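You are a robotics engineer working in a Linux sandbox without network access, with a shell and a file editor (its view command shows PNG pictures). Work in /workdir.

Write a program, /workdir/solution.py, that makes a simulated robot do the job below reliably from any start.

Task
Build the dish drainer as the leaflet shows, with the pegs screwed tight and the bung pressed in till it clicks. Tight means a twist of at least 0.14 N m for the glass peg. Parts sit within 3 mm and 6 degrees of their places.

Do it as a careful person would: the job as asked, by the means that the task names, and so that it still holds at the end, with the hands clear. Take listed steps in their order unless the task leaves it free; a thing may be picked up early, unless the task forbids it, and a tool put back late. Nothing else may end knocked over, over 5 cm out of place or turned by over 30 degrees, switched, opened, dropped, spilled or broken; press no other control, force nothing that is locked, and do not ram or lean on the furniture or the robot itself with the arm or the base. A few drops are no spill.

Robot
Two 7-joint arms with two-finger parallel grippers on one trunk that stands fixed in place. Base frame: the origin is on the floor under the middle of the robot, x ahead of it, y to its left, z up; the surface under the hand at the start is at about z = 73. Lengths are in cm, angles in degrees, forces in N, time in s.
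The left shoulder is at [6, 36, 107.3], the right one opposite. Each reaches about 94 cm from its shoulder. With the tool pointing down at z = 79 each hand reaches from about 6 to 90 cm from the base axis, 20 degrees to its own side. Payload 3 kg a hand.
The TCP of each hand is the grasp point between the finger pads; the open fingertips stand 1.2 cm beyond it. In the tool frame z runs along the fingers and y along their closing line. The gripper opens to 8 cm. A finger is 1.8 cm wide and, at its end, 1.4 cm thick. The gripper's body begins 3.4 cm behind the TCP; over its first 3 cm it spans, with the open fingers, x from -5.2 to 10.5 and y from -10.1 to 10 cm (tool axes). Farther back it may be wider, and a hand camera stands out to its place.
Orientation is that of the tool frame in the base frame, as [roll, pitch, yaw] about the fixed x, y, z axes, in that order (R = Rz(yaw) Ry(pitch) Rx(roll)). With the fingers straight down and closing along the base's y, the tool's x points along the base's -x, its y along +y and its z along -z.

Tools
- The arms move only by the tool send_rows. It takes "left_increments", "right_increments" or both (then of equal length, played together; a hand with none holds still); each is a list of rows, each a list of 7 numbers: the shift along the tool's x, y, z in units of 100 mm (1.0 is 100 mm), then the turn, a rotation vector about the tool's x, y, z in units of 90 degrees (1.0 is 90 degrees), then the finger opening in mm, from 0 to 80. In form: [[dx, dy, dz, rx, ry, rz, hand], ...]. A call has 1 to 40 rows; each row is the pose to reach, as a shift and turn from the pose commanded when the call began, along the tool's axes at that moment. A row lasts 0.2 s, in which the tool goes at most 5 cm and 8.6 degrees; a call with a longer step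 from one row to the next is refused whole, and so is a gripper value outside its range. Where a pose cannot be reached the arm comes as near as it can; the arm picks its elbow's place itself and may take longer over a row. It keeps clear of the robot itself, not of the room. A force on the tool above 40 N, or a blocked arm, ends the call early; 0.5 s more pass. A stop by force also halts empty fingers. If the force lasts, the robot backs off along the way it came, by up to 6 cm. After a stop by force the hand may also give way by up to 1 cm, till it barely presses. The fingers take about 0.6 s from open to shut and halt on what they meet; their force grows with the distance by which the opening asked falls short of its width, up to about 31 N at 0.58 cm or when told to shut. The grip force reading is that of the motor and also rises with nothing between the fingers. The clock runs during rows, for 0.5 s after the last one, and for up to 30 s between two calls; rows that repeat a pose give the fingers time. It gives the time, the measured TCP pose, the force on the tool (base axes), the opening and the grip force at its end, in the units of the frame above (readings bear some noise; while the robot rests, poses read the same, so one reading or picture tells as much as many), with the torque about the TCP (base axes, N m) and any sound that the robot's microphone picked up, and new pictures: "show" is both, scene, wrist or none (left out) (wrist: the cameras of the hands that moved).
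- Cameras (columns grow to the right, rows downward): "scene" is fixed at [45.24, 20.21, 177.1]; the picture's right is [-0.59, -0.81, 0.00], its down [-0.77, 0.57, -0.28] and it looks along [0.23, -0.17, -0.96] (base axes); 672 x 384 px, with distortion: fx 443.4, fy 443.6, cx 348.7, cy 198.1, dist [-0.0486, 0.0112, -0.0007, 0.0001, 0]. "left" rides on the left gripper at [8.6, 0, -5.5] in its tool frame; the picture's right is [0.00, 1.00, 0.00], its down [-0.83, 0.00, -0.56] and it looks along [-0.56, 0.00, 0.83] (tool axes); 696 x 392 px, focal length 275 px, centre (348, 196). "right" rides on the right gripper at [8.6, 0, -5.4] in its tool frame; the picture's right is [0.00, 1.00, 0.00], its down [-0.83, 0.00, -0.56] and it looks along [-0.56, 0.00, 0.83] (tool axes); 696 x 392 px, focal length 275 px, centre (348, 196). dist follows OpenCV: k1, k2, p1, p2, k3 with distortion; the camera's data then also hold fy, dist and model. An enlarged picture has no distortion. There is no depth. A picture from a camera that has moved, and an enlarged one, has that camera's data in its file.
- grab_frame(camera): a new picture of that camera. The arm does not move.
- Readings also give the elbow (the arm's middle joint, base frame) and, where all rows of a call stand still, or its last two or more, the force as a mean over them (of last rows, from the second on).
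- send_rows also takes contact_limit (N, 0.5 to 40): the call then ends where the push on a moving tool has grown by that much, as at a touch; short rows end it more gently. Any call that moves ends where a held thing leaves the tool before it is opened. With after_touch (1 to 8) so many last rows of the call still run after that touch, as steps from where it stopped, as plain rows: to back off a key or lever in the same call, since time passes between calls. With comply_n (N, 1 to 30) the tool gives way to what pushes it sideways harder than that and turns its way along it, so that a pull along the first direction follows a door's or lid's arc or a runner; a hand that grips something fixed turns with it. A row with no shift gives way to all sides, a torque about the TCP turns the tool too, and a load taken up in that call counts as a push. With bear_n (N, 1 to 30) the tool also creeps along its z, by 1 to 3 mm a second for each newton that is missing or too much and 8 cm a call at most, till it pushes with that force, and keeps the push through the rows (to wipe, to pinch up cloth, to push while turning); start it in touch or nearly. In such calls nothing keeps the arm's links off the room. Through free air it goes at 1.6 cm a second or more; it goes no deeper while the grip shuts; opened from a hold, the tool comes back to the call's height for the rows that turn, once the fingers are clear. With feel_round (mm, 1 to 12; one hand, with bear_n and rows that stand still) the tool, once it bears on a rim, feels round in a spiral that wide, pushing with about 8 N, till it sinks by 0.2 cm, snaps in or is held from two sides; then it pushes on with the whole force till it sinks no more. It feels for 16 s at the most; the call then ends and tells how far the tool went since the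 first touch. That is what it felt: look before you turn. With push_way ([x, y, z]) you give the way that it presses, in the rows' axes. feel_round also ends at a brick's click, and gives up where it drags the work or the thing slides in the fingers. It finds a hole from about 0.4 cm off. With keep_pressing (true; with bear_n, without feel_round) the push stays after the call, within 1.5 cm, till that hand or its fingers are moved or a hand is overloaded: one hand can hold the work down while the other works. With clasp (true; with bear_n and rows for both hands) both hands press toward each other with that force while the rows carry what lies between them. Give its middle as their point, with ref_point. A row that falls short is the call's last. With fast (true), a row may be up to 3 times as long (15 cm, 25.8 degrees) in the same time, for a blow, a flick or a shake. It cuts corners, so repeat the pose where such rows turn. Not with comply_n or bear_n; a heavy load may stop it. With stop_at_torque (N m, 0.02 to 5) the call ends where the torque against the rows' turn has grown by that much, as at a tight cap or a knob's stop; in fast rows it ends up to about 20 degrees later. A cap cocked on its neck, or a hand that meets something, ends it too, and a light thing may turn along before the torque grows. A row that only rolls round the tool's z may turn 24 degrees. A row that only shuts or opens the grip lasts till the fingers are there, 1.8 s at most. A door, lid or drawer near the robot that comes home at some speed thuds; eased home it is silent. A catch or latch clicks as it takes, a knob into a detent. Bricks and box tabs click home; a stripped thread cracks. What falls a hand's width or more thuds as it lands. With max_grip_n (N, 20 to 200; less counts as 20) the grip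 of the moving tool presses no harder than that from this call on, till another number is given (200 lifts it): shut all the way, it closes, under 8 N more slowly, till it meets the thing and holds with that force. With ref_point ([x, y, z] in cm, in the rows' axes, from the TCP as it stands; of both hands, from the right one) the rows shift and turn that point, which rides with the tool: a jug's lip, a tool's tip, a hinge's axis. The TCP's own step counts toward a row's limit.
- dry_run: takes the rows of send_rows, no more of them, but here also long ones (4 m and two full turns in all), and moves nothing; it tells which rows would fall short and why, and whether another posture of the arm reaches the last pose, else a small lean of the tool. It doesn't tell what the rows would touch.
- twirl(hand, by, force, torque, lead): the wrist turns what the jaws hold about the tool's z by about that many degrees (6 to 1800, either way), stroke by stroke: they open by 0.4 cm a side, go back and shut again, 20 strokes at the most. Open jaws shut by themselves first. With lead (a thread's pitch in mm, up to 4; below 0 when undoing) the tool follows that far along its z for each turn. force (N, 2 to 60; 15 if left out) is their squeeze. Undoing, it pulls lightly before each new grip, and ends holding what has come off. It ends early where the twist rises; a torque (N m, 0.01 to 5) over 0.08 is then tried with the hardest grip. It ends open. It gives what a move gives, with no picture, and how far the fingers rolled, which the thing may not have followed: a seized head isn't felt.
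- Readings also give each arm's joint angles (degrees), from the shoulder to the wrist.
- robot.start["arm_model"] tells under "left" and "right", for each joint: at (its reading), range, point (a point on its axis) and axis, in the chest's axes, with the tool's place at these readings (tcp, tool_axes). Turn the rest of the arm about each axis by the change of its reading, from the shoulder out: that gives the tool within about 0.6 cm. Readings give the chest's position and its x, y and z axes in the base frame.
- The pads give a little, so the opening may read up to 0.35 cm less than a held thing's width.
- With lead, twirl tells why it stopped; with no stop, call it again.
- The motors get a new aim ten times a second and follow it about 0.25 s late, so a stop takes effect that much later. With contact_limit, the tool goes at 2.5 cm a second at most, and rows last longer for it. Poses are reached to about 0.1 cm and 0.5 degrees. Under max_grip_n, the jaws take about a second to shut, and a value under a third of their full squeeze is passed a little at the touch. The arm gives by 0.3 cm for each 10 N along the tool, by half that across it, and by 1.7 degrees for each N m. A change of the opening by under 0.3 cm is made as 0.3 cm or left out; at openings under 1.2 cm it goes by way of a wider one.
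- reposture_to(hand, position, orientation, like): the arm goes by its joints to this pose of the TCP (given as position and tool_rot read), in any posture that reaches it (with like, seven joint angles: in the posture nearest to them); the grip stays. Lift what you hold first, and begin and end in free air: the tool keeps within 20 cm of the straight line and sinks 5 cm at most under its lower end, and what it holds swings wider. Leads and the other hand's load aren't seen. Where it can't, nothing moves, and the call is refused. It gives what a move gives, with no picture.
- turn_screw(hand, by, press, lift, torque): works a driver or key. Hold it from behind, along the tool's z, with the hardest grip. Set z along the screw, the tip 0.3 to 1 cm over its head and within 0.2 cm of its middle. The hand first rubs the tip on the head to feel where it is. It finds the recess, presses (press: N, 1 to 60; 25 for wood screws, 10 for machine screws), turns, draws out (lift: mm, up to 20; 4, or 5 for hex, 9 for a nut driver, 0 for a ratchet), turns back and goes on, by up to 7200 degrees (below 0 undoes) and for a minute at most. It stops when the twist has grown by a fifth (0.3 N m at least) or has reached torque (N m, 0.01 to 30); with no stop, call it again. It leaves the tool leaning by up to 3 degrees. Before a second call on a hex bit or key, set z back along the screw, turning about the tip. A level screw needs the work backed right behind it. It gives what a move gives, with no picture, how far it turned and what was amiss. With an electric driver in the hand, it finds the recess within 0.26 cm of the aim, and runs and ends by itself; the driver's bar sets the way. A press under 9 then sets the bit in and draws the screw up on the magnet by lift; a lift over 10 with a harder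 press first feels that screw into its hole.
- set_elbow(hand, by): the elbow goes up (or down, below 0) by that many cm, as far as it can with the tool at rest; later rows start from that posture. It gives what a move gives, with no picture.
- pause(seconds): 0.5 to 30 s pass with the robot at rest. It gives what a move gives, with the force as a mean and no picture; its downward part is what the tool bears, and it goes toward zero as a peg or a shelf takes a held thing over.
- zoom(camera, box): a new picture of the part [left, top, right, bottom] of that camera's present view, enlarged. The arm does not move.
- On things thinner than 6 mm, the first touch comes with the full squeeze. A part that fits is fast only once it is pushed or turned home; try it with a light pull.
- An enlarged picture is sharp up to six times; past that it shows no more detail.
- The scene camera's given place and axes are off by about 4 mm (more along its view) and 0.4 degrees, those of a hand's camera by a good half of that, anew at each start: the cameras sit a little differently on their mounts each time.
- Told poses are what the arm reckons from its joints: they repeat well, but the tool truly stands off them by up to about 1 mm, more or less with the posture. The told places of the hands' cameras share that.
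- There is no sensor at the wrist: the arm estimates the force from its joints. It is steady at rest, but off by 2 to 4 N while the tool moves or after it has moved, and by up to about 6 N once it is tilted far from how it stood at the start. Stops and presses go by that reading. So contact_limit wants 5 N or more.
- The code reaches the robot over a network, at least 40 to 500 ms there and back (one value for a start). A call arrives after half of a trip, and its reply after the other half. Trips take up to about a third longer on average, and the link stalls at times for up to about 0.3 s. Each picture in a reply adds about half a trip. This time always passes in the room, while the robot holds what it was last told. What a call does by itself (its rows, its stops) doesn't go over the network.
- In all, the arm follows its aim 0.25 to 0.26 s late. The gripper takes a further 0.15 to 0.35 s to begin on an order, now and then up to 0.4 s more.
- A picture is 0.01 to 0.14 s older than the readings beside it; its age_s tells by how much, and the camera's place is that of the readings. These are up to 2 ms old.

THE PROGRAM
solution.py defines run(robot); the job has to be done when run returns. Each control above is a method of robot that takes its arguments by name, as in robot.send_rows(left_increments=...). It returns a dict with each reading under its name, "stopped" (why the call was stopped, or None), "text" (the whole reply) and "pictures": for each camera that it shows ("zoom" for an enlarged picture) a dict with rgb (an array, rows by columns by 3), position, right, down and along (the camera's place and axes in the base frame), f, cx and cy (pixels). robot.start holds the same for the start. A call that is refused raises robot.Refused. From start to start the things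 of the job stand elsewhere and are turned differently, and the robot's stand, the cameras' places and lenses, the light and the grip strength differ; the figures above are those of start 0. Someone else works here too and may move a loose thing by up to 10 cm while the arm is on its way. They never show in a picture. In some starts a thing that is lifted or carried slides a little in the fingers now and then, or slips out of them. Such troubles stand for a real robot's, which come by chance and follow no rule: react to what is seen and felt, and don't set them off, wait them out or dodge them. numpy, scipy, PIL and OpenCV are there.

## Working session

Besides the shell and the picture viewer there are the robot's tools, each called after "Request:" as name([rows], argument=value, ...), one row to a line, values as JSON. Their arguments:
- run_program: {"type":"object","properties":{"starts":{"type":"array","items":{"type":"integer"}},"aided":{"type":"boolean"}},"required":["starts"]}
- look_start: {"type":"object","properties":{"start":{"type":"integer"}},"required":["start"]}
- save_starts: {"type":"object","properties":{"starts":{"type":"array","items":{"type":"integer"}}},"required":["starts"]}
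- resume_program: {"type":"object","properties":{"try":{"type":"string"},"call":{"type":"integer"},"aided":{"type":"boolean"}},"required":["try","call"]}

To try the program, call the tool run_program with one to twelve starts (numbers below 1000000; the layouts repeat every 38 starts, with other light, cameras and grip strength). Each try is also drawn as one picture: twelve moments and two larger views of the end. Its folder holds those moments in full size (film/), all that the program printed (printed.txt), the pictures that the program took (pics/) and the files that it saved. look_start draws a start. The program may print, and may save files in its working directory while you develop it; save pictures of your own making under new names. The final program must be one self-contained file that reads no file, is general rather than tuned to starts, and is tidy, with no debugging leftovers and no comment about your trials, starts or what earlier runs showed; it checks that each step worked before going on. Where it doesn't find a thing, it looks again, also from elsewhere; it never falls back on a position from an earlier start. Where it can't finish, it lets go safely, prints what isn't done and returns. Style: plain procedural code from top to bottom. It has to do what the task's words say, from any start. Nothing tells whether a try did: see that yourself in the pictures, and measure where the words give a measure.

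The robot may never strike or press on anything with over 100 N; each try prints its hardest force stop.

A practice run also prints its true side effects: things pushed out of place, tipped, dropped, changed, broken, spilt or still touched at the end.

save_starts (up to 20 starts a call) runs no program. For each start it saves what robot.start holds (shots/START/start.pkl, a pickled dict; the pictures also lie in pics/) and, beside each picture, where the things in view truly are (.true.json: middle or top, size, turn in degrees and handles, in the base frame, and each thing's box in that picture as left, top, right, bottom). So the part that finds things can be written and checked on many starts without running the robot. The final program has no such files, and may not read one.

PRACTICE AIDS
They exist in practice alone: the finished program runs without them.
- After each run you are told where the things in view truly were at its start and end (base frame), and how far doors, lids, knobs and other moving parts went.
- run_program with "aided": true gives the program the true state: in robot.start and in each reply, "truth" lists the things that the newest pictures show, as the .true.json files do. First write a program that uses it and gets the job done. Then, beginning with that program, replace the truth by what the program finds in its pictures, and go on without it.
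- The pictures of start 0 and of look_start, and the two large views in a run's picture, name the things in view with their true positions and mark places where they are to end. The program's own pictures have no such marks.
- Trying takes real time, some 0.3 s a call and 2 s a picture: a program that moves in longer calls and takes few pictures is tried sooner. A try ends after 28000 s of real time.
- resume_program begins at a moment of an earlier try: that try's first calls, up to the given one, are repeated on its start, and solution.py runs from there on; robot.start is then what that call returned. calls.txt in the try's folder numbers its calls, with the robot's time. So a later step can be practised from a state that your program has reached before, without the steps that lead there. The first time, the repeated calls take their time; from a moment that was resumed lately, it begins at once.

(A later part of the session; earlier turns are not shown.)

```bash
cd /workdir && cat src/45_find.py src/50_plan.py
```

```text
# ---------------------------------------------------------------- finding the parts

def specks(kind, count=70):
    """Points spread through the part, many of them near its ends, and the material of each."""
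    chance = np.random.default_rng(0)
    pieces = KIT[kind]["pieces"]
    sizes = np.array([np.linalg.norm(np.ptp(corners, axis=0)) for corners, _ in pieces])
    groups = {}
    for (corners, material), size in zip(pieces, sizes):
        n = int(round(count * size / sizes.sum()))
        a, b = corners[chance.integers(len(corners), size=(2, n))]
        points = a + chance.beta(0.4, 0.4, (n, 1)) * (b - a)
        points += (corners.mean(0) - points) * np.minimum(0.2 / np.ptp(corners, axis=0), 0.5)
        groups.setdefault(material, []).append(points - middle_of(kind))
    return [(np.vstack(points), material) for material, points in groups.items()]


def evidence(view, material, others):
    """For each pixel, from -1 to 1, whether it speaks against or for the material; nan where it can't tell."""
    if material == "pale":
        like = mask_of(view, "white") * paint(view, [carry(S["board"], BOARD * (0.97, 0.99, 0))])
        like *= 1 - paint(view, [carry(S["base"], BASE["pieces"][0][0])], 2)
        against = 1 - mask_of(view, "white")
    else:
        like = mask_of(view, material)
        against = 0.15 + 0.85 * np.maximum(mask_of(view, "board"), mask_of(view, "white"))
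    like = np.clip(1.5 * like, 0, 1)
    image = (like - against * (1 - like)) * (1 - paint(view, others, 1))
    return np.where(hidden_mask(view) > 0, np.nan, image).astype(np.float32)


def poses_of(rest, x):
    """Poses from rows of: the middle's place, a lean about x and y, a yaw."""
    T = np.tile(np.eye(4), (len(x), 1, 1))
    lean = Rotation.from_rotvec(x[:, 3:6] * (1, 1, 0), degrees=True)
    T[:, :3, :3] = (lean * Rotation.from_rotvec(x[:, 3:6] * (0, 0, 1), degrees=True)).as_matrix() @ rest[:3, :3]
    T[:, :3, 3] = x[:, :3]
    return T


def agreement(groups, T, views, images):
    """How well the pictures bear out each of the poses T, from -1 to 1; each material has to show."""
    shares = []
    for points, material in groups:
        world = points @ T[:, :3, :3].transpose(0, 2, 1) + T[:, None, :3, 3]
        values = np.hstack([sample(image[material], np.clip(project(view, world), -9, 999), np.nan)
                            for view, image in zip(views, images)])
        seen = np.isfinite(values).sum(1)
        weight = np.maximum(seen + 0.15 * (values.shape[1] - seen), len(points) * min(len(views), 1.5))
        shares.append(np.nansum(values, 1) / weight)
    return (np.mean(shares, 0) + np.min(shares, 0)) / 2


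def search(kind, views, others=(), near=None):
    """Poses, best first, at which the part's colours fill the places where the views would show it."""
    chance = np.random.default_rng(len(others))
    groups = specks(kind)
    images = [{m: evidence(view, m, others) for m in {m for _, m in groups}} for view in views]
    widened = [{m: cv2.dilate(np.nan_to_num(e), np.ones((5, 5))) + 0 * e for m, e in image.items()} for image in images]
    ground = relief([])
    found = []
    for rest in KIT[kind]["rests"]:
        height = carry(resting(kind, rest, 0, 0, 0), middle_of(kind))[2]

        def merit(x, maps):
            gap = x[:, 2] - height - level_at(ground, x)
            return (agreement(groups, poses_of(rest, x), views, maps)
                    - 0.004 * np.hypot(x[:, 3], x[:, 4]) - 0.04 * np.abs(gap) - np.maximum(-gap - 1, 0))

        guesses = [np.zeros((0, 6))]
        for (view, image), (points, material) in itertools.product(zip(views, images), groups):
            pixels = np.argwhere(np.nan_to_num(image[material]) > 0.6)[:, ::-1]
            if len(pixels) > 5:
                x = np.zeros((10000, 6))
                x[:, 5] = chance.uniform(-180, 180, len(x))
                x[::3, 5] = heading(S["board"][:3, 0]) + 90 * np.round(x[::3, 5] / 90)
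                arm = np.einsum("nij,nj->ni", poses_of(rest, x)[:, :3, :3], chance.choice(points, len(x)))
                pixels = chance.choice(pixels, len(x))
                for _ in range(2):
                    x[:, :3] = on_level(view, pixels, (level_at(ground, x) + height + arm[:, 2])[:, None]) - arm
                guesses.append(x)
        x = np.vstack(guesses)
        local = carry(inv(S["board"]), x[:, :3])
        keep = (np.abs(local[:, 1]) < TABLE[:, 1].max()) & ((local[:, 0] < 19) | (np.abs(local[:, 1]) > 22))
        x = x[keep if near is None else keep & (np.linalg.norm(x[:, :2] - near[:2], axis=1) < near[2])]
        if len(x):
            x = chance.permutation(x)[:8000]
            x = x[np.argsort(-merit(x, widened))[:24]]
            for scale in 0.8 ** np.arange(12):
                steps = chance.normal(size=(len(x), 24, 6)) * scale * np.array([0.6, 0.6, 0.3, 3, 3, 8])
                steps *= chance.random(steps.shape) < 0.6
                steps[:, 0] = 0
                tried = x[:, None] + steps
                values = merit(tried.reshape(-1, 6), images).reshape(len(x), -1)
                x = tried[np.arange(len(x)), values.argmax(1)]
            poses = poses_of(rest, x) @ shift(*-middle_of(kind))
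            chosen = []
            for i in np.argsort(-values.max(1)):
                if len(chosen) < 3 and all(apart(kind, poses[i], poses[j]) > 0.8 for j in chosen):
                    chosen.append(i)
            found += [(values[i].max(), poses[i]) for i in chosen]
    return sorted(found, key=lambda pair: -pair[0])


def twins_of(kind):
    return np.array([turn("z", 360 * k / KIT[kind]["twins"]) for k in range(KIT[kind]["twins"])])


def apart(kind, A, B):
    """How far, at the most, a point of the part lies from its like, between two poses."""
    corners = corners_of(kind)
    if KIT[kind]["twins"] > 2:
        corners = corners * (0, 0, 1)
    return min(np.linalg.norm(carry(A, corners) - carry(B @ twin, corners), axis=1).max()
               for twin in twins_of(kind)[:2])


def levelled(kind, pose):
    """The nearest pose, with the same middle, in which the part would rest on a level top."""
    up = pose[2, :3]
    if KIT[kind]["twins"] > 2 and abs(up[2]) < 0.7:
        up = unit(up * (1, 1, 0))
    else:
        up = np.sign(up) * (np.abs(up) == np.abs(up).max())
    up, middle = pose[:3, :3] @ up, carry(pose, middle_of(kind))
    return shift(*middle) @ turn(unit(np.cross(up, UP)), angle(up, UP)) @ shift(*-middle) @ pose


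def refit(kind, pose, views, play=0.6, others=()):
    """Fits a part that stands or lies somewhere: level, unless a tilt suits the views clearly better."""
    pivot = shift(*carry(pose, middle_of(kind)))
    level = levelled(kind, pose)
    gap = headroom(relief([]), carry(level, corners_of(kind)))
    down = abs(gap) < 0.4 and (kind, round(level[2, 2])) != ("hoop", 1)
    level, quality = fit(KIT[kind], raised(level, -gap * down), views, (1, 1, 0.2 * (not down), 0, 0, 10), play, pivot,
                         others)
    if quality < 0.9:
        tilted, better = fit(KIT[kind], pose, views, (1, 1, 0.3, 6, 6, 10), play, pivot, others)
        if better > quality + 0.1:
            return tilted, better
    return level, quality


def marks_seen(kind, pose, views):
    """From -1 to 1, whether the holes that this pose would show are there."""
    shape = {"pieces": [], "rims": KIT[kind].get("rims", ())}
    found = np.concatenate([np.abs(misses(v, match(v, outline(v, shape, pose, hidden_mask(v)), pose, 3), pose)) < 1.5
                            for v in views])
    return (2 * found.sum() - len(found)) / max(len(found), 30 * len(views))


def find(kind, views, known=(), near=None):
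    """The pose of one more part of this kind in the views, or None."""
    others = [piece for part in known for piece in pieces_of(part)]
    colours = {material for _, material in KIT[kind]["pieces"]}
    alike = [piece for part in known if KIT[part["kind"]]["pieces"][0][1] in colours for piece in pieces_of(part)]
    guesses = search(kind, views, alike, near)
    best, merit = None, 0.7
    ground = relief([])
    for value, guess in guesses:
        if value > max(0.25, guesses[0][0] - 0.2):
            pose, quality = refit(kind, guess, views, 0.6, others if kind != "hoop" else ())
            gap = headroom(ground, carry(pose, corners_of(kind)))
            total = value + quality + 0.5 * marks_seen(kind, pose, views) - 0.3 * min(abs(gap), 1)
            note("   guess", kind, "%.2f %.2f %.2f" % (value, quality, total), carry(pose, middle_of(kind)), pose[:3, 2]) if S.get("verbose") else 0  # dbg
            clash = any(np.linalg.norm(centre_of(part) - carry(pose, middle_of(kind))) < 1 for part in known)
            if total > merit and quality > 0.35 and not clash:
                best, merit = pose, total
    note("find", kind, "%.2f" % merit, *((carry(best, middle_of(kind)), best[:3, 2], "yaw %.1f" % heading(best[:3, 0])) if best is not None else ()))  # dbg
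    return best


def look_around(target, distance, span, hand=None):
    """Views of a place, `span` to each side, from up to three directions."""
    hand = hand or min(HANDS, key=lambda h: np.linalg.norm(target - S["shoulder"][h]))
    heights, views = surroundings(grow=4), []
    for yaws in ((-80, -55, -30), (0,), (80, 55, 30)):
        for yaw, lean, farther in itertools.product(yaws, (0, 15, 30), (0, 7)):
            T = viewpoint(hand, target, distance + farther, yaw, lean)
            if strain(hand, T) < 3 and room(hand, T[None], hand_points(8), heights)[0] > 1.5:
                bring_in(hand, T, 8.0)
                views.append(look(hand, target + block((-span, span), (-span, span), (0,))))
                break
    return views


def survey(hand, place):
    """Looks over a part of the table and notes the parts whose places aren't known."""
    target = carry(S["board"], place)
    views = look_around(target, 38, 30, hand)
    for kind in KIT:
        for part in S["parts"]:
            if views and part["kind"] == kind and part["pose"] is None:
                part["pose"] = find(kind, views, standing(), (target[0], target[1], 30))
                if part["pose"] is None:
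                    break
                part["seen"] = centre_of(part)


def inspect(part):
    """Looks closely, from several sides, where the part was last seen. Returns whether it is there."""
    part["pose"], target = None, part["seen"]
    size = np.linalg.norm(np.ptp(corners_of(part["kind"]), axis=0)) / 2
    views = look_around(target, 20 + size / 2, size + 3)
    if views:
        part["pose"] = find(part["kind"], views, standing(), (target[0], target[1], size + 4))
    if part["pose"] is not None:
        part["seen"], part["inspected"] = centre_of(part), True
    return part["pose"] is not None


def locate(part):
    """Looks for a part, first round its last place and then all over the table."""
    places = [(x, y, 0) for x in (0, -24) for y in (-30, 0, 30)] + [(20, -40, 0), (20, 40, 0)]
    if part["seen"] is not None:
        last = carry(inv(S["board"]), part["seen"]) * (1, 1, 0)
        places = [last] + sorted(places, key=lambda place: np.linalg.norm(place - last))
    for place in places:
        part["pose"] = None
        survey(None, place)
        if part["pose"] is not None and inspect(part):
            return True
    return False


# ---------------------------------------------------------------- choosing hands and grips

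BACK = shift(0, 0, -3.0)  # the last stretch, along the fingers
ON_PAD = [(0, 0.3), (0, 0.6), (0, 0.95), (0.45, 0.6), (-0.45, 0.6), (0.45, 0.9), (-0.45, 0.9), (0.7, 1.05), (-0.7, 1.05)]


def grips_of(kind):
    """The tool poses, in the part's frame, at which the hand's body keeps clear of it; their spans and costs."""
    if kind not in S["grips"]:
        grips, points = [], filling(kind)
        flips = (0,) if KIT[kind]["twins"] > 2 else (0, 180)
        for point, closing, width, opening, widest, choices, cost in HOLDS[kind]:
            for slant, flip, (x, z) in itertools.product(np.arange(-172.5, 181, 7.5), flips, ON_PAD[:choices]):
                if abs(slant) <= widest:
                    G = facing((0, 0, 0), flip + 90 * (closing == "x"), slant) @ shift(-x, 0, -z)
                    G = shift(*point) @ turn("x", 90 * (closing == "z")) @ G
                    q = carry(inv(G), points)
                    if not any(np.any((q[:, 0] > xs[0] - 0.3) & (q[:, 0] < xs[1] + 0.3) & (np.abs(q[:, 1]) < ys[1] + 0.3)
                                      & (q[:, 2] < zs[1] + 0.4)) for xs, ys, zs in HAND_BOXES):
                        grips.append((G, (width, opening), cost + min(abs(slant), 60) / 25 + 2 * np.hypot(x, z - 0.3)))
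        S["grips"][kind] = [np.array(column) for column in zip(*grips)]
    return S["grips"][kind]


def access(kind, pose, heights):
    """For each hand and grip, the cost of holding the part at this pose, and the best tool pose for it."""
    grips, spans, _ = grips_of(kind)
    tools = (pose @ twins_of(kind))[None] @ grips[:, None]
    costs = np.full((2,) + tools.shape[:2], np.inf)
    for h, hand in enumerate(HANDS):
        steep = (tools[..., 2, 2] < -0.45) & (np.abs(tools[..., 2, 1]) < 0.5)
        T = tools[steep]
        costs[h][steep] = (strain(hand, T) + 0.3 * strain(hand, raised(T @ BACK, 6))
                           + (np.arccos(np.clip(-T[:, 2, 2], -1, 1)) / 0.6) ** 2)
        for opening in set(spans[:, 1]):
            pick = np.isfinite(costs[h]) & (spans[:, 1:] == opening)
            if pick.any():
                free = np.minimum(*[room(hand, T, hand_points(opening), heights)
                                    for T in (tools[pick], tools[pick] @ BACK)])
                costs[h][pick] += np.where(free < 0.08, np.inf, 3 * np.maximum(0.5 - free, 0))
    best = costs.argmin(2)
    return costs.min(2), tools[np.arange(len(grips)), best]


def lay_bys(kind, heights):
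    """Free poses in which the part can be set down between two grips."""
    rests = {"rail": [UPRIGHT], "peg": [UPRIGHT], "holder": KIT["holder"]["rests"][:3],
             "bung": [turn("y", tilt) for tilt in (0, 10, 90, 105)]}.get(kind, [])  # a tilted bung settles by itself
    spots = [(-21, -8), (-21, 8)] + [(-20, y) for y in (0, -16, 16)] + [(-28, y) for y in (-8, 8)]
    wide = cv2.dilate(heights, np.ones((13, 13), np.uint8))
    poses = []
    for rest in rests:
        upright = rest[2, 2] > 0.999
        for yaw in range(0, 360, 45) if not upright else (0,) if KIT[kind]["twins"] > 2 else (0, 60, 90, 120):
            level = S["board"][2, 3] - BOARD_THICKNESS
            here = [resting(kind, turn("z", yaw) @ rest, *carry(S["board"], (x, y, 0))[:2], level) for x, y in spots]
            poses += [T for T in here if level_at(wide, carry(T, filling(kind))).max() < level + 0.05][:7 if upright else 2]
    return poses


def route(part, goal, heights, detours=True):
    """The first leg of the best way to bring the part to the goal (None: to any lay-by), or None if there is none.

    A leg has the hand, the part's width, the tool poses at which it is taken and left, and the whole way's cost."""
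    kind = part["kind"]
    grips, spans, grip_costs = grips_of(kind)
    for skew in (0, -10, 10, -20, 20) if kind == "bung" else (0,):  # so small a part turns in the closing jaws
        pose = shift(*centre_of(part)) @ turn("z", skew) @ shift(*-centre_of(part)) @ part["pose"]
        places = [pose] + ([] if goal is None else [goal])
        options = [access(kind, pose, heights) for pose in places]
        if np.isfinite(options[0][0]).any():
            break
    else:
        return None
    if goal is not None:
        askew = (kind == "peg") * (np.abs(grips[:, 2, 2]) < 0.999)  # a peg is turned by the wrist
        options[1] = (options[1][0] + np.where(askew, np.inf, grip_costs), options[1][1])
    if goal is None or (detours and np.min(options[0][0] + options[1][0] + grip_costs) > 5):
        places += lay_bys(kind, heights)
        options += [access(kind, pose, heights) for pose in places[len(options):]]
    costs = np.array([cost + 3 * (k > 1 and 0.1 < abs(places[k][2, 2]) < 0.99) for k, (cost, _) in enumerate(options)])
    legs = np.array([np.min(cost + costs + grip_costs, axis=(1, 2)) for cost in costs]) + 4
    to_go = np.where(np.arange(len(places)) == 1, 0, np.inf) if goal is not None else np.zeros(len(places))
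    for _ in range(3):
        to_go = np.minimum(to_go, np.min(legs + to_go, axis=1))
    if len(places) < 2 or not np.isfinite(legs[0, 1:] + to_go[1:]).any():
        return None
    k = 1 + np.argmin(legs[0, 1:] + to_go[1:])
    h, g = np.unravel_index(np.argmin(costs[0] + costs[k] + grip_costs), costs[0].shape)
    return {"hand": HANDS[h], "span": spans[g], "take": options[0][1][h, g], "leave": options[k][1][h, g],
            "grip": grips[g], "last": goal is not None and k == 1, "cost": legs[0, k] + to_go[k]}
```

```bash
cd /workdir && cat src/60_handle.py src/70_fit.py src/80_run.py src/90_dbg.py src/91_dev.py e8.py build.py mock.py lg.sh ed.py
```

```text
# ---------------------------------------------------------------- taking and leaving

def in_front(view, part):
    """The pieces of other parts that are nearer to the camera than this one."""
    distance = np.linalg.norm(centre_of(part) - eye(view)[:3, 3])
    return [piece for piece in silhouettes(part) if np.linalg.norm(piece.mean(0) - eye(view)[:3, 3]) < distance]


def holding(hand):
    """Whether the fingers are still as far apart as the part is wide; if not, the part counts as lost."""
    part = S["held"].get(hand)
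    if part and reading(hand, "width") < max(part["width"] - 0.45, 0.15):
        note("LOST", part["kind"], S["reply"]["stopped"])  # dbg
        part.update(seen=tool(hand)[:3, 3] * (1, 1, 0) + UP * S["board"][2, 3], pose=None, inspected=False)
        del S["held"][hand]
    return hand in S["held"]


def back_off(hand, opening=None):
    """Draws the open fingers away from what they were round."""
    if opening is not None:
        grip(hand, opening)
    back = tool(hand) @ BACK
    send(hand, line(hand, tool(hand), back, 1.5) + line(hand, back, raised(back, 5)))


def take(part, leg):
    """Looks at the part once more, grips it and lifts it. Returns whether the hand holds it."""
    hand, kind = leg["hand"], part["kind"]
    width, opening = leg["span"]
    bring_in(hand, raised(leg["take"] @ BACK, 5), opening)
    view = look(hand, np.vstack(pieces_of(part)), 2.0)
    pose, quality = refit(kind, part["pose"], [view], 0.7, in_front(view, part))
    note("take", kind, hand, "q%.2f" % quality, as_six(inv(part["pose"]) @ pose), pose[:3, 3])  # dbg
    if quality < 0.55:
        part["pose"] = None
        return False
    moved, T = apart(kind, pose, part["pose"]), pose @ inv(part["pose"]) @ leg["take"]
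    part["pose"], part["seen"] = pose, carry(pose, middle_of(kind))
    if moved > 0.8:
        return False
    move(hand, T @ BACK)
    move(hand, T, step=0.5, contact_limit=8)
    miss = as_six(inv(T) @ tool(hand))
    if np.linalg.norm(miss[:3]) < 0.45 and -0.35 < grip(hand, 0) - width < 0.25:
        S["held"][hand] = part
        part.update(in_hand=inv(leg["grip"] @ nudge(miss * (1, 0, 1, 0, 1, 0))), home=pose)
        part.update(width=width, opening=opening, inspected=False)
        move(hand, raised(tool(hand), 3), step=0.8)
        return holding(hand)
    back_off(hand, opening)
    part["pose"] = None
    return False


def check_grip(hand, view):
    """Finds from the view how the part now lies between the fingers. Returns how well it was seen."""
    part = S["held"][hand]
    spread = {"hoop": (0.5, 0.05, 0.5, 4, 5, 0.5), "peg": (0.1, 0.05, 0.5, 0.3, 0.5, 0.5)}.get(
        part["kind"], (0.5, 0.05, 0.5, 1, 5, 0.5))
    pose, quality = fit(KIT[part["kind"]], view["tool"] @ part["in_hand"], [view], spread, 0.4, view["tool"])
    note("in hand", part["kind"], "q%.2f" % quality, as_six(inv(view["tool"]) @ pose @ inv(part["in_hand"])))  # dbg
    if quality > 0.4:
        part["in_hand"] = inv(view["tool"]) @ pose
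    return quality


def let_go(hand):
    part = S["held"].pop(hand)
    part["pose"] = tool(hand) @ part["in_hand"]
    part["seen"] = centre_of(part)
    back_off(hand, part["opening"])


def set_down(hand, target):
    """Stands the held part on the table, at this pose."""
    part = S["held"][hand]
    travel(hand, raised(target, 2) @ inv(part["in_hand"]))
    if holding(hand):
        check_grip(hand, snap(hand))
        T = target @ inv(part["in_hand"])
        move(hand, raised(T, 0.6))
        move(hand, raised(T, -0.15), step=0.15, contact_limit=6)
    if holding(hand):
        let_go(hand)
        part["pose"] = target


def clear_way(part):
    """Moves aside the loose part that most hinders the hand at this one. Returns whether there was one."""
    def ease(neighbour):
        return np.min(access(part["kind"], part["pose"], surroundings(part, neighbour))[0] + grips_of(part["kind"])[2])

    def distance(neighbour):
        return np.linalg.norm(centre_of(neighbour) - centre_of(part))

    loose = [p for p in standing(part) if not p["fitted"] and distance(p) < 16]
    for neighbour in sorted(loose, key=lambda p: (ease(p), distance(p))):
        leg = route(neighbour, None, surroundings(neighbour))
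        note("clear way", neighbour["kind"], centre_of(neighbour), leg is not None)  # dbg
        if leg:
            if take(neighbour, leg):
                set_down(leg["hand"], leg["leave"] @ inv(leg["grip"]))
            return True
    return False


def fetch(kind, goal):
    """Gets a part of this kind into a hand that can fit it. Returns the hand and the part's pose to be, or None."""
    for _ in range(12):
        loose = [part for part in S["parts"] if part["kind"] == kind and not part["fitted"]]
        for part in loose:
            if part["pose"] is None and not part.get("missing"):
                part["missing"] = not locate(part)
            if part["pose"] is not None and kind == "bung" and not part["inspected"] and not inspect(part):
                part["missing"] = not locate(part)
        loose = [part for part in loose if part["pose"] is not None]
        if not loose:
            return None
        direct = [route(part, goal, surroundings(part), False) for part in loose]
        order = np.argsort([leg["cost"] if leg else np.inf for leg in direct], kind="stable")
        for part in [loose[k] for k in order]:
            leg = route(part, goal, surroundings(part))
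            if leg:
                break
        if leg:
            note("leg", kind, leg["hand"], "%.1f" % leg["cost"], leg["last"], lean_and_yaw(leg["hand"], leg["take"]), lean_and_yaw(leg["hand"], leg["leave"]))  # dbg
        if not leg:
            if not clear_way(loose[0]):
                return None
        elif take(part, leg):
            if leg["last"]:
                return leg["hand"], leg["leave"] @ inv(leg["grip"])
            set_down(leg["hand"], leg["leave"] @ inv(leg["grip"]))
    return None


# ---------------------------------------------------------------- fitting

# how deep each part goes into its place, how far short of that it may seem to stay, and the push that ends it
FITS = {"rail": (STUD_TOP - BOSS_TOP, 0.3, 12), "peg": (0.5, 0.3, 5), "hoop": (1.4, 0.35, 12),
        "bung": (0.77, 0.25, 28), "holder": (0.95, 0.35, 10), "divider": (8.7, 0.5, 8)}
THREAD, PITCH, TIGHT = 0.4, 0.1, 0.25  # a peg's travel on its stud; the twist asked, with a margin, in N m


def base_moved(base):
    for part in S["parts"]:
        if part["fitted"]:
            part["pose"] = base @ inv(S["base"]) @ part["pose"]
    S["base"] = base


def seek_base(hand):
    """Looks for the base from above. Returns whether it was found."""
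    for yaw, distance in ((0, 36), (40, 42), (-40, 42)):
        bring_in(hand, viewpoint(hand, S["base"][:3, 3], distance, yaw * side_of(hand), 8))
        base = find_base(snap(hand))
        if base is not None:
            base_moved(base)
            return True
    return False


def follow_base(view, hiding):
    """Corrects the base's pose from a view at close range. Returns whether it was where it was thought to be."""
    base, quality = fit(BASE, S["base"], [view], (0.1, 0.1, 0.02, 0, 0, 0.2), 0.45, None, silhouettes() + hiding)
    note("base q%.2f" % quality, as_six(inv(S["base"]) @ base), as_six(inv(S["board"]) @ base))  # dbg
    if quality > 0.6:
        base_moved(base)
    return quality > 0.6


def sight(hand, goal, height):
    """Hovers over the goal and looks at the held part and the base. Returns the tool pose that fits the part."""
    for _ in range(2):
        part = S["held"][hand]
        travel(hand, raised(S["base"] @ goal, height) @ inv(part["in_hand"]))
        if not holding(hand):
            return None
        view = snap(hand)
        check_grip(hand, view)
        if follow_base(view, pieces_of(dict(part, pose=view["tool"] @ part["in_hand"]))):
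            return S["base"] @ goal @ inv(part["in_hand"])
        if not seek_base(hand) or not holding(hand):
            break
    return None


def line_up(hand, T):
    """Brings the held part, with the tool at T, as near to its place as the arm allows."""
    corners = carry(S["held"][hand]["in_hand"], corners_of(S["held"][hand]["kind"]))
    for _ in range(3):
        move(hand, T, step=1.0)
        if np.linalg.norm((carry(T, corners) - carry(tool(hand), corners))[:, :2], axis=1).max() < 0.08:
            break


def wiggle(hand, T, phase):
    """Bears lightly on the held part and stirs it about the place of T, so that it finds its way in."""
    here = shift(*(T - tool(hand))[:2, 3] / 2, 0) @ tool(hand)
    poses = []
    for k in range(1, 31):
        radius, a = 0.28 * np.sin(np.pi * k / 30), k + phase
        poses.append(shift(radius * np.cos(a), radius * np.sin(a), 0) @ here @ turn("z", 2.5 * radius * np.sin(1.7 * a)))
    return press(hand, 6, poses)


def insert(hand, goal):
    """Lowers the held part into its place. Returns whether it went home."""
    kind = S["held"][hand]["kind"]
    depth, slack, force = FITS[kind]
    for _ in range(3):
        T = sight(hand, goal, depth + 1.5)
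        if T is None:
            return False
        line_up(hand, raised(T, depth + 0.3))
        move(hand, raised(tool(hand), -depth - 0.7), step=0.15 if depth < 5 else 0.25, contact_limit=7)
        for phase in range(4):
            short = tool(hand)[2, 3] - T[2, 3]
            note("insert", kind, "short %.2f" % short, "of", depth)  # dbg
            if not holding(hand):
                return False
            if short < slack or (kind == "bung" and phase):
                heard = press(hand, force)
                note("insert pressed", "short %.2f" % (tool(hand)[2, 3] - T[2, 3]), "click" in heard)  # dbg
                if tool(hand)[2, 3] - T[2, 3] < slack or "click" in heard:
                    return holding(hand)
            if phase < 3:
                wiggle(hand, T, 2 * phase)
        move(hand, raised(T, depth + 1.5), step=0.8)
        if not holding(hand):
            return False
    return False


def screw(hand):
    """Turns the peg between the fingers till it is tight. Returns whether the twist rose to what was asked."""
    for _ in range(4):
        S["reply"] = S["robot"].twirl(hand=hand, by=1800, force=15, torque=TIGHT, lead=10 * PITCH)
        told(hand, 0, "twirl", tool(hand))  # dbg
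        if S["reply"]["stopped"]:
            return "torque asked" in S["reply"]["stopped"]
    return False


def in_place(part, hand):
    """Looks whether the part sits where it was left."""
    view = snap(hand)
    follow_base(view, [])
    pose, quality = fit(KIT[part["kind"]], part["pose"], [view], (0.3, 0.3, 0.3, 3, 3, 3), 0.5,
                        shift(*centre_of(part)), in_front(view, part))
    note("in place", part["kind"], "q%.2f" % quality, as_six(inv(S["base"]) @ pose), "apart %.2f" % apart(part["kind"], pose, part["pose"]))  # dbg
    return True


def install(kind, goal):
    """Fetches a part of this kind and fits it at the goal, a pose in the base's frame. Returns the part, or None."""
    for _ in range(4):
        got = fetch(kind, S["base"] @ goal)
        if got is None:
            return None
        hand, turned = got[0], inv(S["base"]) @ got[1]
        part = S["held"][hand]
        if insert(hand, turned):
            if kind == "peg":
                screw(hand)
                turned = raised(turned, -THREAD)
            let_go(hand)
            part["pose"], part["fitted"] = S["base"] @ turned, True
            if in_place(part, hand):
                return part
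        elif holding(hand):
            set_down(hand, part["home"])
    return None


def draw_nearer():
    """Pulls the base a little toward the robot if a stud lies too far off for an upright hand."""
    def out_of_reach(by):
        tops = [carry(S["base"], (STUD_X - by, y, RAIL_TOP + 7.7)) for y in STUD_Y]
        return any(min(strain(hand, facing(top)) for hand in HANDS) > 1.2 for top in tops)

    by = next((by for by in np.arange(0, 4.3, 0.3) if not out_of_reach(by)), 4.3)
    if by:
        behind_rim = S["base"] @ facing((-7.4, 0, TRAY_FLOOR + 1.5))
        hand = min(HANDS, key=lambda h: strain(h, behind_rim))
        bring_in(hand, raised(behind_rim, 4), 5.0)
        move(hand, behind_rim, step=0.5, contact_limit=7)
        move(hand, tool(hand) @ shift(by + 0.7, 0, 0), step=0.4, contact_limit=20)
        move(hand, tool(hand) @ shift(-0.5, 0, 0))
        back_off(hand)
        base_moved(S["base"] @ shift(-by, 0, 0))
        seek_base(hand)


def get_ready(robot):
    """Finds the base, learns how the cameras sit and notes where the parts lie. Returns whether that went well."""
    wake(robot)
    S["board"] = S["base"] = shift(70, 0, 74)
    S["parts"] = [{"kind": kind, "pose": None, "seen": None, "fitted": False, "inspected": False}
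                  for kind in KIT for _ in range(KIT[kind]["count"])]
    move("left", facing((53, 43, 103)))
    move("right", facing((54, -5, 110)))
    base = find_base(snap("right"))
    if base is not None:
        S["base"] = base
    elif not seek_base("right"):
        return False
    S["board"], bases = S["base"], []
    for hand in ("right", "left"):
        base, quality = learn_camera(hand)
        bases.append(as_six(base) * (1, 1, 1, 0, 0, 1))
        S["board"] = S["base"] = nudge(np.mean(bases, 0))
        survey(hand, (1, 28 * side_of(hand), 0))
    return True


def steps():
    """The leaflet's steps: each part's kind and its pose in the base's frame as it is put in."""
    middle = np.mean(STUD_Y)
    return ([("rail", shift(x, middle, BOSS_TOP) @ turn("z", 90)) for x in (STUD_X, -STUD_X)]
            + [("peg", shift(x, y, RAIL_TOP + THREAD)) for x in (STUD_X, -STUD_X) for y in STUD_Y]
            + [("hoop", shift(0, middle + y, RAIL_TOP - FITS["hoop"][0])) for y in HOOP_HOLES]
            + [("bung", shift(*DRAIN[:2], DRAIN[2] - FITS["bung"][0])), ("holder", shift(*FRAME, TRAY_FLOOR)),
               ("divider", shift(*FRAME, TRAY_FLOOR + 0.3) @ turn("z", 90))])
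import os, pickle, time, traceback  # dbg
np.set_printoptions(precision=2, suppress=True, linewidth=220)  # dbg
def note(*a):  # dbg
    if S.get("logfile") == "-": return print(*a)  # dbg
    with open(S.get("logfile", "log.txt"), "a") as f: print(S.get("reply", {}).get("time_s", ""), "#%d" % S.get("calls", 0), *a, file=f)  # dbg
def draw(view, pairs, T):  # dbg
    im = view.setdefault("dbg", np.ascontiguousarray(np.clip(view["rgb"] * 190 / S["white"][view["hand"]][1], 0, 255).astype(np.uint8)[:, :, ::-1]))  # dbg
    for p, r in zip(project(view, carry(T, pairs[0])), misses(view, pairs, T)):  # dbg
        cv2.circle(im, (int(round(p[0])), int(round(p[1]))), 1, (0, 255, 0) if abs(r) < 1.5 else (0, 0, 255), -1)  # dbg
    if "tag" in view: cv2.imwrite(view["tag"] + ".jpg", im)  # dbg
def keep(view):  # dbg
    S["calls"] = S.get("calls", 0) + 1; S["pics"] = S.get("pics", 2) + 1  # dbg
    view["tag"] = "d%04d" % S["calls"]; note("pic", view["hand"], view["tag"], "f%.0f" % view["f"], "w", view["width"])  # dbg
def told(hand, n, options, A):  # dbg
    S["calls"] = S.get("calls", 0) + 1; r = S["reply"]; T = tool(hand)  # dbg
    more = " | ".join(l for l in r["text"].split("\n") if not l.startswith(("left_", "right_", "chest", "time_s", "stops so far", "force stops so", "hardest press")) and "joints allow" not in l)  # dbg
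    if isinstance(options, dict): options = " ".join("%s=%s" % (k[:7], v) for k, v in options.items() if k != "push_way")  # dbg
    note("  ", hand[0], n, T[:3, 3], "y%.0f t%.0f" % (heading(-T[:3, 0]), angle(-UP, T[:3, 2])), "e", T[:3, 3] - A[:3, 3], Rotation.from_matrix(T[:3, :3] @ A[:3, :3].T).as_rotvec(degrees=True).round(1), "F", reading(hand, "contact_force"), "T", reading(hand, "torque"), "w", reading(hand, "width"), "q", np.r_[reading(hand, "joint angles"), reading(hand, "elbow")].round(0).astype(int), options or "", more)  # dbg
def checkpoint(name):  # dbg
    note("CHECKPOINT", name, "call", S["calls"])  # dbg
    pickle.dump({k: v for k, v in S.items() if k not in ("robot", "reply", "grips")}, open("cp_%s.pkl" % name, "wb"))  # dbg
def restore(robot, blob):  # dbg
    import base64, zlib  # dbg
    S.update(pickle.loads(zlib.decompress(base64.b64decode(blob))), robot=robot, reply=robot.start, grips={})  # dbg
def run(robot):
    try:
        get_ready(robot); checkpoint('ready')
        draw_nearer()
        for k,(kind,goal) in enumerate(steps()):
            if k in (3,4,7,8,9): continue
            part=install(kind,goal); note('STEP',k,kind,part is not None); checkpoint('s%d'%k)
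        # strip test
        hand='right' if S['base'][1,3]<0 else 'left'
        for tq in (.35,.5,.8):
            T=S['base']@facing((-STUD_X,STUD_Y[1],RAIL_TOP+7.5)); bring_in('left',raised(T,4),3.2); move('left',T,step=.5,contact_limit=7)
            S['reply']=robot.twirl(hand='left',by=90,force=15,torque=tq,lead=1.); told('left',0,'twirl %s'%tq,tool('left')); back_off('left',3.2); follow_base(snap('left'),[])
    except Exception:
        note(traceback.format_exc()); print(traceback.format_exc()[-200:])
import glob,sys
def source(final=False):
    t=''.join(open(f).read() for f in sorted(glob.glob('/workdir/src/*.py')))
    if final: t=''.join(l for l in t.splitlines(True) if not l.rstrip().endswith('# dbg')).rstrip()+'\n'
    return t
if __name__=='__main__':
    a=sys.argv[1:]; t=source('final' in a)
    for f in a:
        if f.endswith('.py'): t+='\n'+open(f).read()
    compile(t,'solution.py','exec'); open('/workdir/solution.py','w').write(t)
"""smoke test of the control flow: python3 mock.py START [extra.py]; vision is stubbed by the truth"""
import sys,os,build,json,pickle,time
s=int(sys.argv[1]); G={}
src=build.source()+('\n'+open(sys.argv[2]).read() if len(sys.argv)>2 else '')
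open('/tmp/mock_src.py','w').write(src)
exec(compile(src,'/tmp/mock_src.py','exec'),G); globals().update(G)
import t13
t13.scene(s); TRUE=[dict(p) for p in t13.S['parts']]; B=t13.S['base'].copy()
start=pickle.load(open(f'/workdir/shots/{s}/start.pkl','rb'))
os.makedirs('/tmp/mock',exist_ok=True); os.chdir('/tmp/mock'); open('log.txt','w')
class Robot:
    class Refused(Exception): pass
    def __init__(s):
        s.start=start; s.r=dict(start); s.t=0; s.T={}; s.w={h:8. for h in HANDS}; s.held={}; s.mount={}
        for h in HANDS:
            T=shift(*start[h+'_position']); T[:3,:3]=Rotation.from_euler('xyz',start[h+'_tool_rot'],degrees=True).as_matrix(); s.T[h]=T
            s.mount[h]=inv(T)@camera_pose(start['pictures'][h])
    def reply(s,stopped=None,**k):
        r=dict(s.r,time_s=round(s.t,1),stopped=stopped,text='',**k)
        for h in HANDS:
            r[h+'_position']=list(s.T[h][:3,3]); r[h+'_tool_rot']=list(Rotation.from_matrix(s.T[h][:3,:3]).as_euler('xyz',degrees=True)); r[h+'_width']=s.w[h]
        return r
    def send_rows(s,left_increments=None,right_increments=None,**o):
        stopped=None
        for h,rows in (('left',left_increments),('right',right_increments)):
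            if not rows: continue
            json.dumps([rows,o]); assert 1<=len(rows)<=40; A=s.T[h]; k=3 if o.get('fast') else 1
            for row in rows:
                T=A@nudge(np.array(row[:6])*(10,10,10,90,90,90)); d=as_six(inv(s.T[h])@T)
                assert np.linalg.norm(d[:3])<=5*k and (np.linalg.norm(d[3:])<=8.6*k or (abs(d[5])<=24 and np.hypot(d[3],d[4])<.01)),('step',d)
                assert 0<=row[6]<=80
                s.T[h]=T; s.t+=.2
                if not np.isfinite(G['strain'](h,T)) and 'base' in G['S']: G['note']('MOCK: strained',h,T[:3,3])
            w=rows[-1][6]/10
            if h in s.held:
                p,I,pw=s.held[h]; p['pose']=s.T[h]@I
                if w>pw:
                    del s.held[h]
                    if p['kind']=='bung': p['pose']=levelled('bung',p['pose'])
                else: w=pw
            elif w<.1:
                for p in TRUE:
                    q=carry(inv(s.T[h])@p['pose'],np.vstack([filling(p['kind'])]*1)); q=q[(abs(q[:,0])<1.3)&(abs(q[:,2]-.3)<1.2)&(abs(q[:,1])<s.w[h]/2)]
                    if len(q):
                        pw=min((x[2] for x in HOLDS[p['kind']]),key=lambda x:abs(x-2*abs(q[:,1]).max()-.05)); s.held[h]=(p,inv(s.T[h])@p['pose'],pw); w=pw; break
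            s.w[h]=w
        s.t+=.7
        if 'stop_at_torque' in o: stopped='torque'
        return s.reply(stopped)
    def zoom(s,camera,box):
        assert all(isinstance(b,int) for b in box) and 0<=box[0]<box[2]<=696 and 0<=box[1]<box[3]<=392,box
        C=s.T[camera]@s.mount[camera]; k=696/(box[2]-box[0]); s.t+=.3
        return s.reply(pictures={'zoom':{'rgb':np.full((392,696,3),120,np.uint8),'position':C[:3,3],'right':C[:3,0],'down':C[:3,1],'along':C[:3,2],'f':275*k,'cx':(348-box[0])*k,'cy':(196-box[1])*k}})
    def twirl(s,**k): s.t+=50; s.w[k['hand']]=2.6; s.held.pop(k['hand'],0); return s.reply('torque asked')
    def set_elbow(s,**k): return s.reply()
    def pause(s,seconds): s.t+=seconds; return s.reply()
real_fit=G['fit']
def fit(shape,T,views,*a,**k):
    real_fit(shape,T,views,*a,**k); return T,.95
def find(kind,views,known=(),near=None):
    for p in TRUE:
        c=centre_of(p)
        if p['kind']==kind and (near is None or np.linalg.norm(c[:2]-near[:2])<near[2]) and not any(q['kind']==kind and np.linalg.norm(centre_of(q)-c)<1 for q in known) and not any(p is v[0] for v in R.held.values()): return p['pose'].copy()
G.update(fit=fit,find=find,find_base=lambda *a:B.copy(),calibrate=lambda *a:(B.copy(),.99),draw=lambda *a:0)
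R=Robot(); t0=time.time(); G['run'](R)
print('sim %.0f s, calls %d, cpu %.0f s'%(R.t,G['S']['calls'],time.time()-t0), 'strained rows:',open('log.txt').read().count('MOCK'))
#!/bin/bash
# lg.sh RUN_startS FROM TO : compact log lines by call number
awk -v a=$2 -v b=$3 '{n=substr($2,2)+0; if (n>=a && n<=b) print}' runs/$1/log.txt | grep -v " pic " | sed -E 's/ +/ /g; s/\[ /[/g; s/ \]/]/g; s/force stops so far: [0-9]+[^|]*//; s/stopped in row ([0-9]+) \([a-z]+ hand\): the force on the tool changed by as much as was asked.*/TOUCH \1/; s/hardest press of base[^|]*//; s/(force )?stops so far[^|]*//; s/ q \[[^]]*\]//; s/ T \[[^]]*\]//; s/-0\. /0 /g; s/0\.([ ]|\])/0\1/g' | cut -c1-${4:-230}
def sub(f,*pairs):
    t=open('/workdir/src/'+f).read()
    for a,b in zip(pairs[::2],pairs[1::2]):
        assert a in t,(f,a); t=t.replace(a,b)
    open('/workdir/src/'+f,'w').write(t)
def cut(f,a,b,new):
    """replace from the first a up to the next b (None: the end)"""
    t=open('/workdir/src/'+f).read(); i=t.index(a); j=len(t) if b is None else t.index(b,i+1)
    open('/workdir/src/'+f,'w').write(t[:i]+new+t[j:])
```

```bash
cd /workdir && python3 build.py e8.py && timeout 500 python3 mock.py 0 e8.py && grep STEP /tmp/mock/log.txt
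```

```text
sim 541 s, calls 224, cpu 14 s strained rows: 0
61.7 #54 STEP 0 rail True
85.2 #69 STEP 1 rail True
154.9 #85 STEP 2 peg True
225.0 #101 STEP 5 peg True
249.4 #119 STEP 6 hoop True
270.9 #135 STEP 10 hoop True
299.9 #157 STEP 11 bung True
342.8 #189 STEP 12 holder True
369.1 #204 STEP 13 divider True
```

View /workdir/start0/pics/000_scene.png

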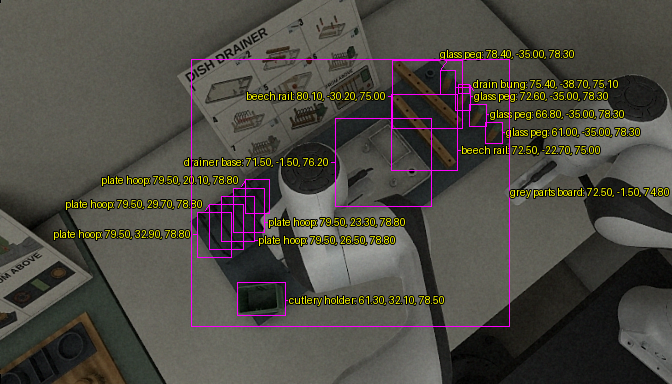

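Request:
run_program(starts=[0,12,5,13])

```text
start 0: the program ran to its end; ended at 1090 s after 458 calls; force stops 1, the hardest at 40 N; side effects: none; picture: runs/011_start0/film.png
truly, at the start (base frame, cm): beech rail middle [72.5, -22.7, 75.0], turned 0.0 degrees; beech rail middle [80.1, -30.2, 75.0], turned 5.0 degrees; plate hoop middle [79.5, 32.9, 78.8], turned -90.0 degrees; plate hoop middle [79.5, 29.7, 78.8], turned -90.0 degrees; plate hoop middle [79.5, 26.5, 78.8], turned -90.0 degrees; plate hoop middle [79.5, 23.3, 78.8], turned -90.0 degrees; plate hoop middle [79.5, 20.1, 78.8], turned -90.0 degrees; cutlery holder middle [61.3, 32.1, 78.5], turned -29.0 degrees; cutlery divider middle [64.2, 21.3, 79.2], turned -90.0 degrees; glass peg middle [61.0, -35.0, 78.3], turned 90.0 degrees; glass peg middle [66.8, -35.0, 78.3], turned 90.0 degrees; glass peg middle [72.6, -35.0, 78.3], turned 90.0 degrees; glass peg middle [78.4, -35.0, 78.3], turned 90.0 degrees; drain bung middle [75.4, -38.7, 75.1], turned 101.0 degrees; drainer base middle [71.5, -1.5, 76.2], turned -90.0 degrees; grey parts board middle [72.5, -1.5, 74.8], turned -90.0 degrees
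truly, at the end (base frame, cm): beech rail middle [77.0, 2.7, 76.6], turned 89.0 degrees; beech rail middle [66.0, 2.8, 76.6], turned 89.0 degrees; plate hoop middle [71.4, -4.0, 80.6], turned -91.0 degrees; plate hoop middle [71.5, 9.2, 80.6], turned -91.0 degrees; plate hoop middle [79.5, 26.5, 78.8], turned -90.0 degrees; plate hoop middle [79.5, 23.3, 78.8], turned -90.0 degrees; plate hoop middle [79.5, 20.1, 78.8], turned -90.0 degrees; cutlery holder middle [52.4, -1.6, 77.5], turned -90.0 degrees; cutlery divider middle [69.9, -12.3, 76.4], turned -92.0 degrees; glass peg middle [61.0, -35.0, 78.3], turned 90.0 degrees; glass peg middle [76.8, -7.6, 81.9], turned 97.0 degrees; glass peg middle [66.1, 13.2, 81.9], turned 117.0 degrees; glass peg middle [78.4, -35.0, 78.3], turned 90.0 degrees; drain bung middle [65.5, -12.8, 76.1], turned -127.0 degrees; drainer base middle [71.4, -0.7, 76.2], turned -91.0 degrees; grey parts board middle [72.5, -1.5, 74.8], turned -90.0 degrees

start 12: the program ran to its end; ended at 1675 s after 657 calls; force stops 1, the hardest at 40 N; side effects: none; picture: runs/011_start12/film.png
truly, at the start (base frame, cm): beech rail middle [77.5, -12.7, 75.0], turned 0.0 degrees; beech rail middle [87.7, -18.6, 75.0], turned 2.0 degrees; plate hoop middle [84.5, 42.9, 78.8], turned -90.0 degrees; plate hoop middle [84.5, 39.7, 78.8], turned -90.0 degrees; plate hoop middle [84.5, 36.5, 78.8], turned -90.0 degrees; plate hoop middle [84.5, 33.3, 78.8], turned -90.0 degrees; plate hoop middle [84.5, 30.1, 78.8], turned -90.0 degrees; cutlery holder middle [71.3, 42.2, 78.5], turned -108.0 degrees; cutlery divider middle [69.2, 31.3, 79.2], turned -90.0 degrees; glass peg middle [66.0, -25.0, 78.3], turned 90.0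 degrees; glass peg middle [71.8, -25.0, 78.3], turned 90.0 degrees; glass peg middle [77.6, -25.0, 78.3], turned 90.0 degrees; glass peg middle [83.4, -25.0, 78.3], turned 90.0 degrees; drain bung middle [90.8, -29.1, 75.1], turned -104.0 degrees; drainer base middle [76.5, 8.5, 76.2], turned -90.0 degrees; grey parts board middle [77.5, 8.5, 74.8], turned -90.0 degrees
truly, at the end (base frame, cm): beech rail middle [67.3, 12.4, 76.6], turned 90.0 degrees; beech rail middle [87.7, -18.6, 75.0], turned 2.0 degrees; plate hoop middle [71.3, 18.8, 79.0], turned -89.0 degrees; plate hoop middle [84.5, 39.7, 78.8], turned -90.0 degrees; plate hoop middle [84.5, 36.5, 78.8], turned -90.0 degrees; plate hoop middle [84.5, 33.3, 78.8], turned -90.0 degrees; plate hoop middle [73.0, 7.8, 79.8], turned -74.0 degrees; cutlery holder middle [70.9, 42.7, 78.5], turned 72.0 degrees; cutlery divider middle [70.3, -2.9, 76.0], turned -90.0 degrees; glass peg middle [55.5, 16.7, 77.3], turned 130.0 degrees; glass peg middle [56.5, 8.6, 77.3], turned 135.0 degrees; glass peg middle [67.3, 22.7, 81.9], turned 121.0 degrees; glass peg middle [56.5, 24.6, 77.3], turned 131.0 degrees; drain bung middle [55.1, -6.4, 74.2], turned 48.0 degrees; drainer base middle [72.8, 8.9, 76.2], turned -90.0 degrees; grey parts board middle [77.5, 8.5, 74.8], turned -90.0 degrees

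start 5: the program ran to its end; ended at 1051 s after 432 calls; force stops 0; side effects: none; picture: runs/011_start5/film.png
truly, at the start (base frame, cm): beech rail middle [67.5, -27.7, 75.0], turned 0.0 degrees; beech rail middle [67.5, -33.5, 75.0], turned 0.0 degrees; plate hoop middle [74.5, 27.9, 78.8], turned -90.0 degrees; plate hoop middle [74.5, 24.7, 78.8], turned -90.0 degrees; plate hoop middle [74.5, 21.5, 78.8], turned -90.0 degrees; plate hoop middle [74.5, 18.3, 78.8], turned -90.0 degrees; plate hoop middle [74.5, 15.1, 78.8], turned -90.0 degrees; cutlery holder middle [62.4, 32.8, 78.3], turned 155.0 degrees; cutlery divider middle [59.2, 16.3, 79.2], turned -90.0 degrees; glass peg middle [56.0, -40.0, 78.3], turned 90.0 degrees; glass peg middle [61.8, -40.0, 78.3], turned 90.0 degrees; glass peg middle [67.6, -40.0, 78.3], turned 90.0 degrees; glass peg middle [73.4, -40.0, 78.3], turned 90.0 degrees; drain bung middle [83.4, -39.9, 74.2], turned 109.0 degrees; bottle pump middle [55.1, 67.0, 79.6], turned 0.0 degrees; palm brush middle [63.0, 67.5, 77.4], turned 90.0 degrees
truly, at the end (base frame, cm): beech rail middle [72.3, -3.3, 76.6], turned 90.0 degrees; beech rail middle [61.3, -3.2, 76.6], turned 90.0 degrees; plate hoop middle [66.8, -9.6, 80.6], turned -90.0 degrees; plate hoop middle [66.8, 3.2, 80.6], turned -90.0 degrees; plate hoop middle [74.5, 21.5, 78.8], turned -90.0 degrees; plate hoop middle [74.5, 18.3, 78.8], turned -90.0 degrees; plate hoop middle [74.5, 15.1, 78.8], turned -90.0 degrees; cutlery holder middle [47.4, -6.8, 77.5], turned 92.0 degrees; cutlery divider middle [69.7, -12.3, 77.8], turned 90.0 degrees; glass peg middle [56.0, -40.0, 78.3], turned 90.0 degrees; glass peg middle [61.8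, -40.0, 78.3], turned 90.0 degrees; glass peg middle [72.3, -13.5, 81.9], turned 99.0 degrees; glass peg middle [61.3, 7.0, 81.9], turned 120.0 degrees; drain bung middle [61.0, -19.0, 75.9], turned -1.0 degrees; grey parts board middle [67.5, -6.5, 74.8], turned -90.0 degrees; drainer base middle [66.8, -6.8, 76.2], turned -90.0 degrees

start 13: the program ran to its end; ended at 1163 s after 491 calls; force stops 0; side effects: none; picture: runs/011_start13/film.png
truly, at the start (base frame, cm): beech rail middle [62.1, -18.3, 75.0], turned -175.0 degrees; beech rail middle [67.5, -23.5, 75.0], turned 0.0 degrees; plate hoop middle [74.5, 37.9, 78.8], turned -90.0 degrees; plate hoop middle [74.5, 34.7, 78.8], turned -90.0 degrees; plate hoop middle [74.5, 31.5, 78.8], turned -90.0 degrees; plate hoop middle [74.5, 28.3, 78.8], turned -90.0 degrees; plate hoop middle [74.5, 25.1, 78.8], turned -90.0 degrees; cutlery holder middle [54.7, 34.6, 78.5], turned 75.0 degrees; cutlery divider middle [59.2, 26.3, 79.2], turned -90.0 degrees; glass peg middle [56.0, -30.0, 78.3], turned 90.0 degrees; glass peg middle [61.8, -30.0, 78.3], turned 90.0 degrees; glass peg middle [67.6, -30.0, 78.3], turned 90.0 degrees; glass peg middle [73.4, -30.0, 78.3], turned 90.0 degrees; drain bung middle [81.6, -38.3, 74.1], turned 100.0 degrees; grey parts board middle [67.5, 3.5, 74.8], turned -90.0 degrees; drainer base middle [66.5, 3.5, 76.2], turned -90.0 degrees
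truly, at the end (base frame, cm): beech rail middle [71.7, 7.3, 76.6], turned 89.0 degrees; beech rail middle [60.6, 7.4, 76.6], turned 89.0 degrees; plate hoop middle [66.2, 13.7, 80.6], turned -91.0 degrees; plate hoop middle [66.1, 0.6, 80.6], turned -91.0 degrees; plate hoop middle [74.5, 31.5, 78.8], turned -90.0 degrees; plate hoop middle [74.5, 28.3, 78.8], turned -90.0 degrees; plate hoop middle [74.5, 25.1, 78.8], turned -90.0 degrees; cutlery holder middle [54.2, 34.7, 78.5], turned -105.0 degrees; cutlery divider middle [67.8, -8.0, 75.5], turned -91.0 degrees; glass peg middle [56.0, -30.0, 78.3], turned 90.0 degrees; glass peg middle [61.8, -30.0, 78.3], turned 90.0 degrees; glass peg middle [71.5, -3.1, 81.9], turned 100.0 degrees; glass peg middle [60.9, 17.7, 81.9], turned 117.0 degrees; drain bung middle [60.8, -8.2, 76.5], turned 41.0 degrees; drainer base middle [66.1, 3.8, 76.2], turned -91.0 degrees; grey parts board middle [67.5, 3.5, 74.8], turned -90.0 degrees
```

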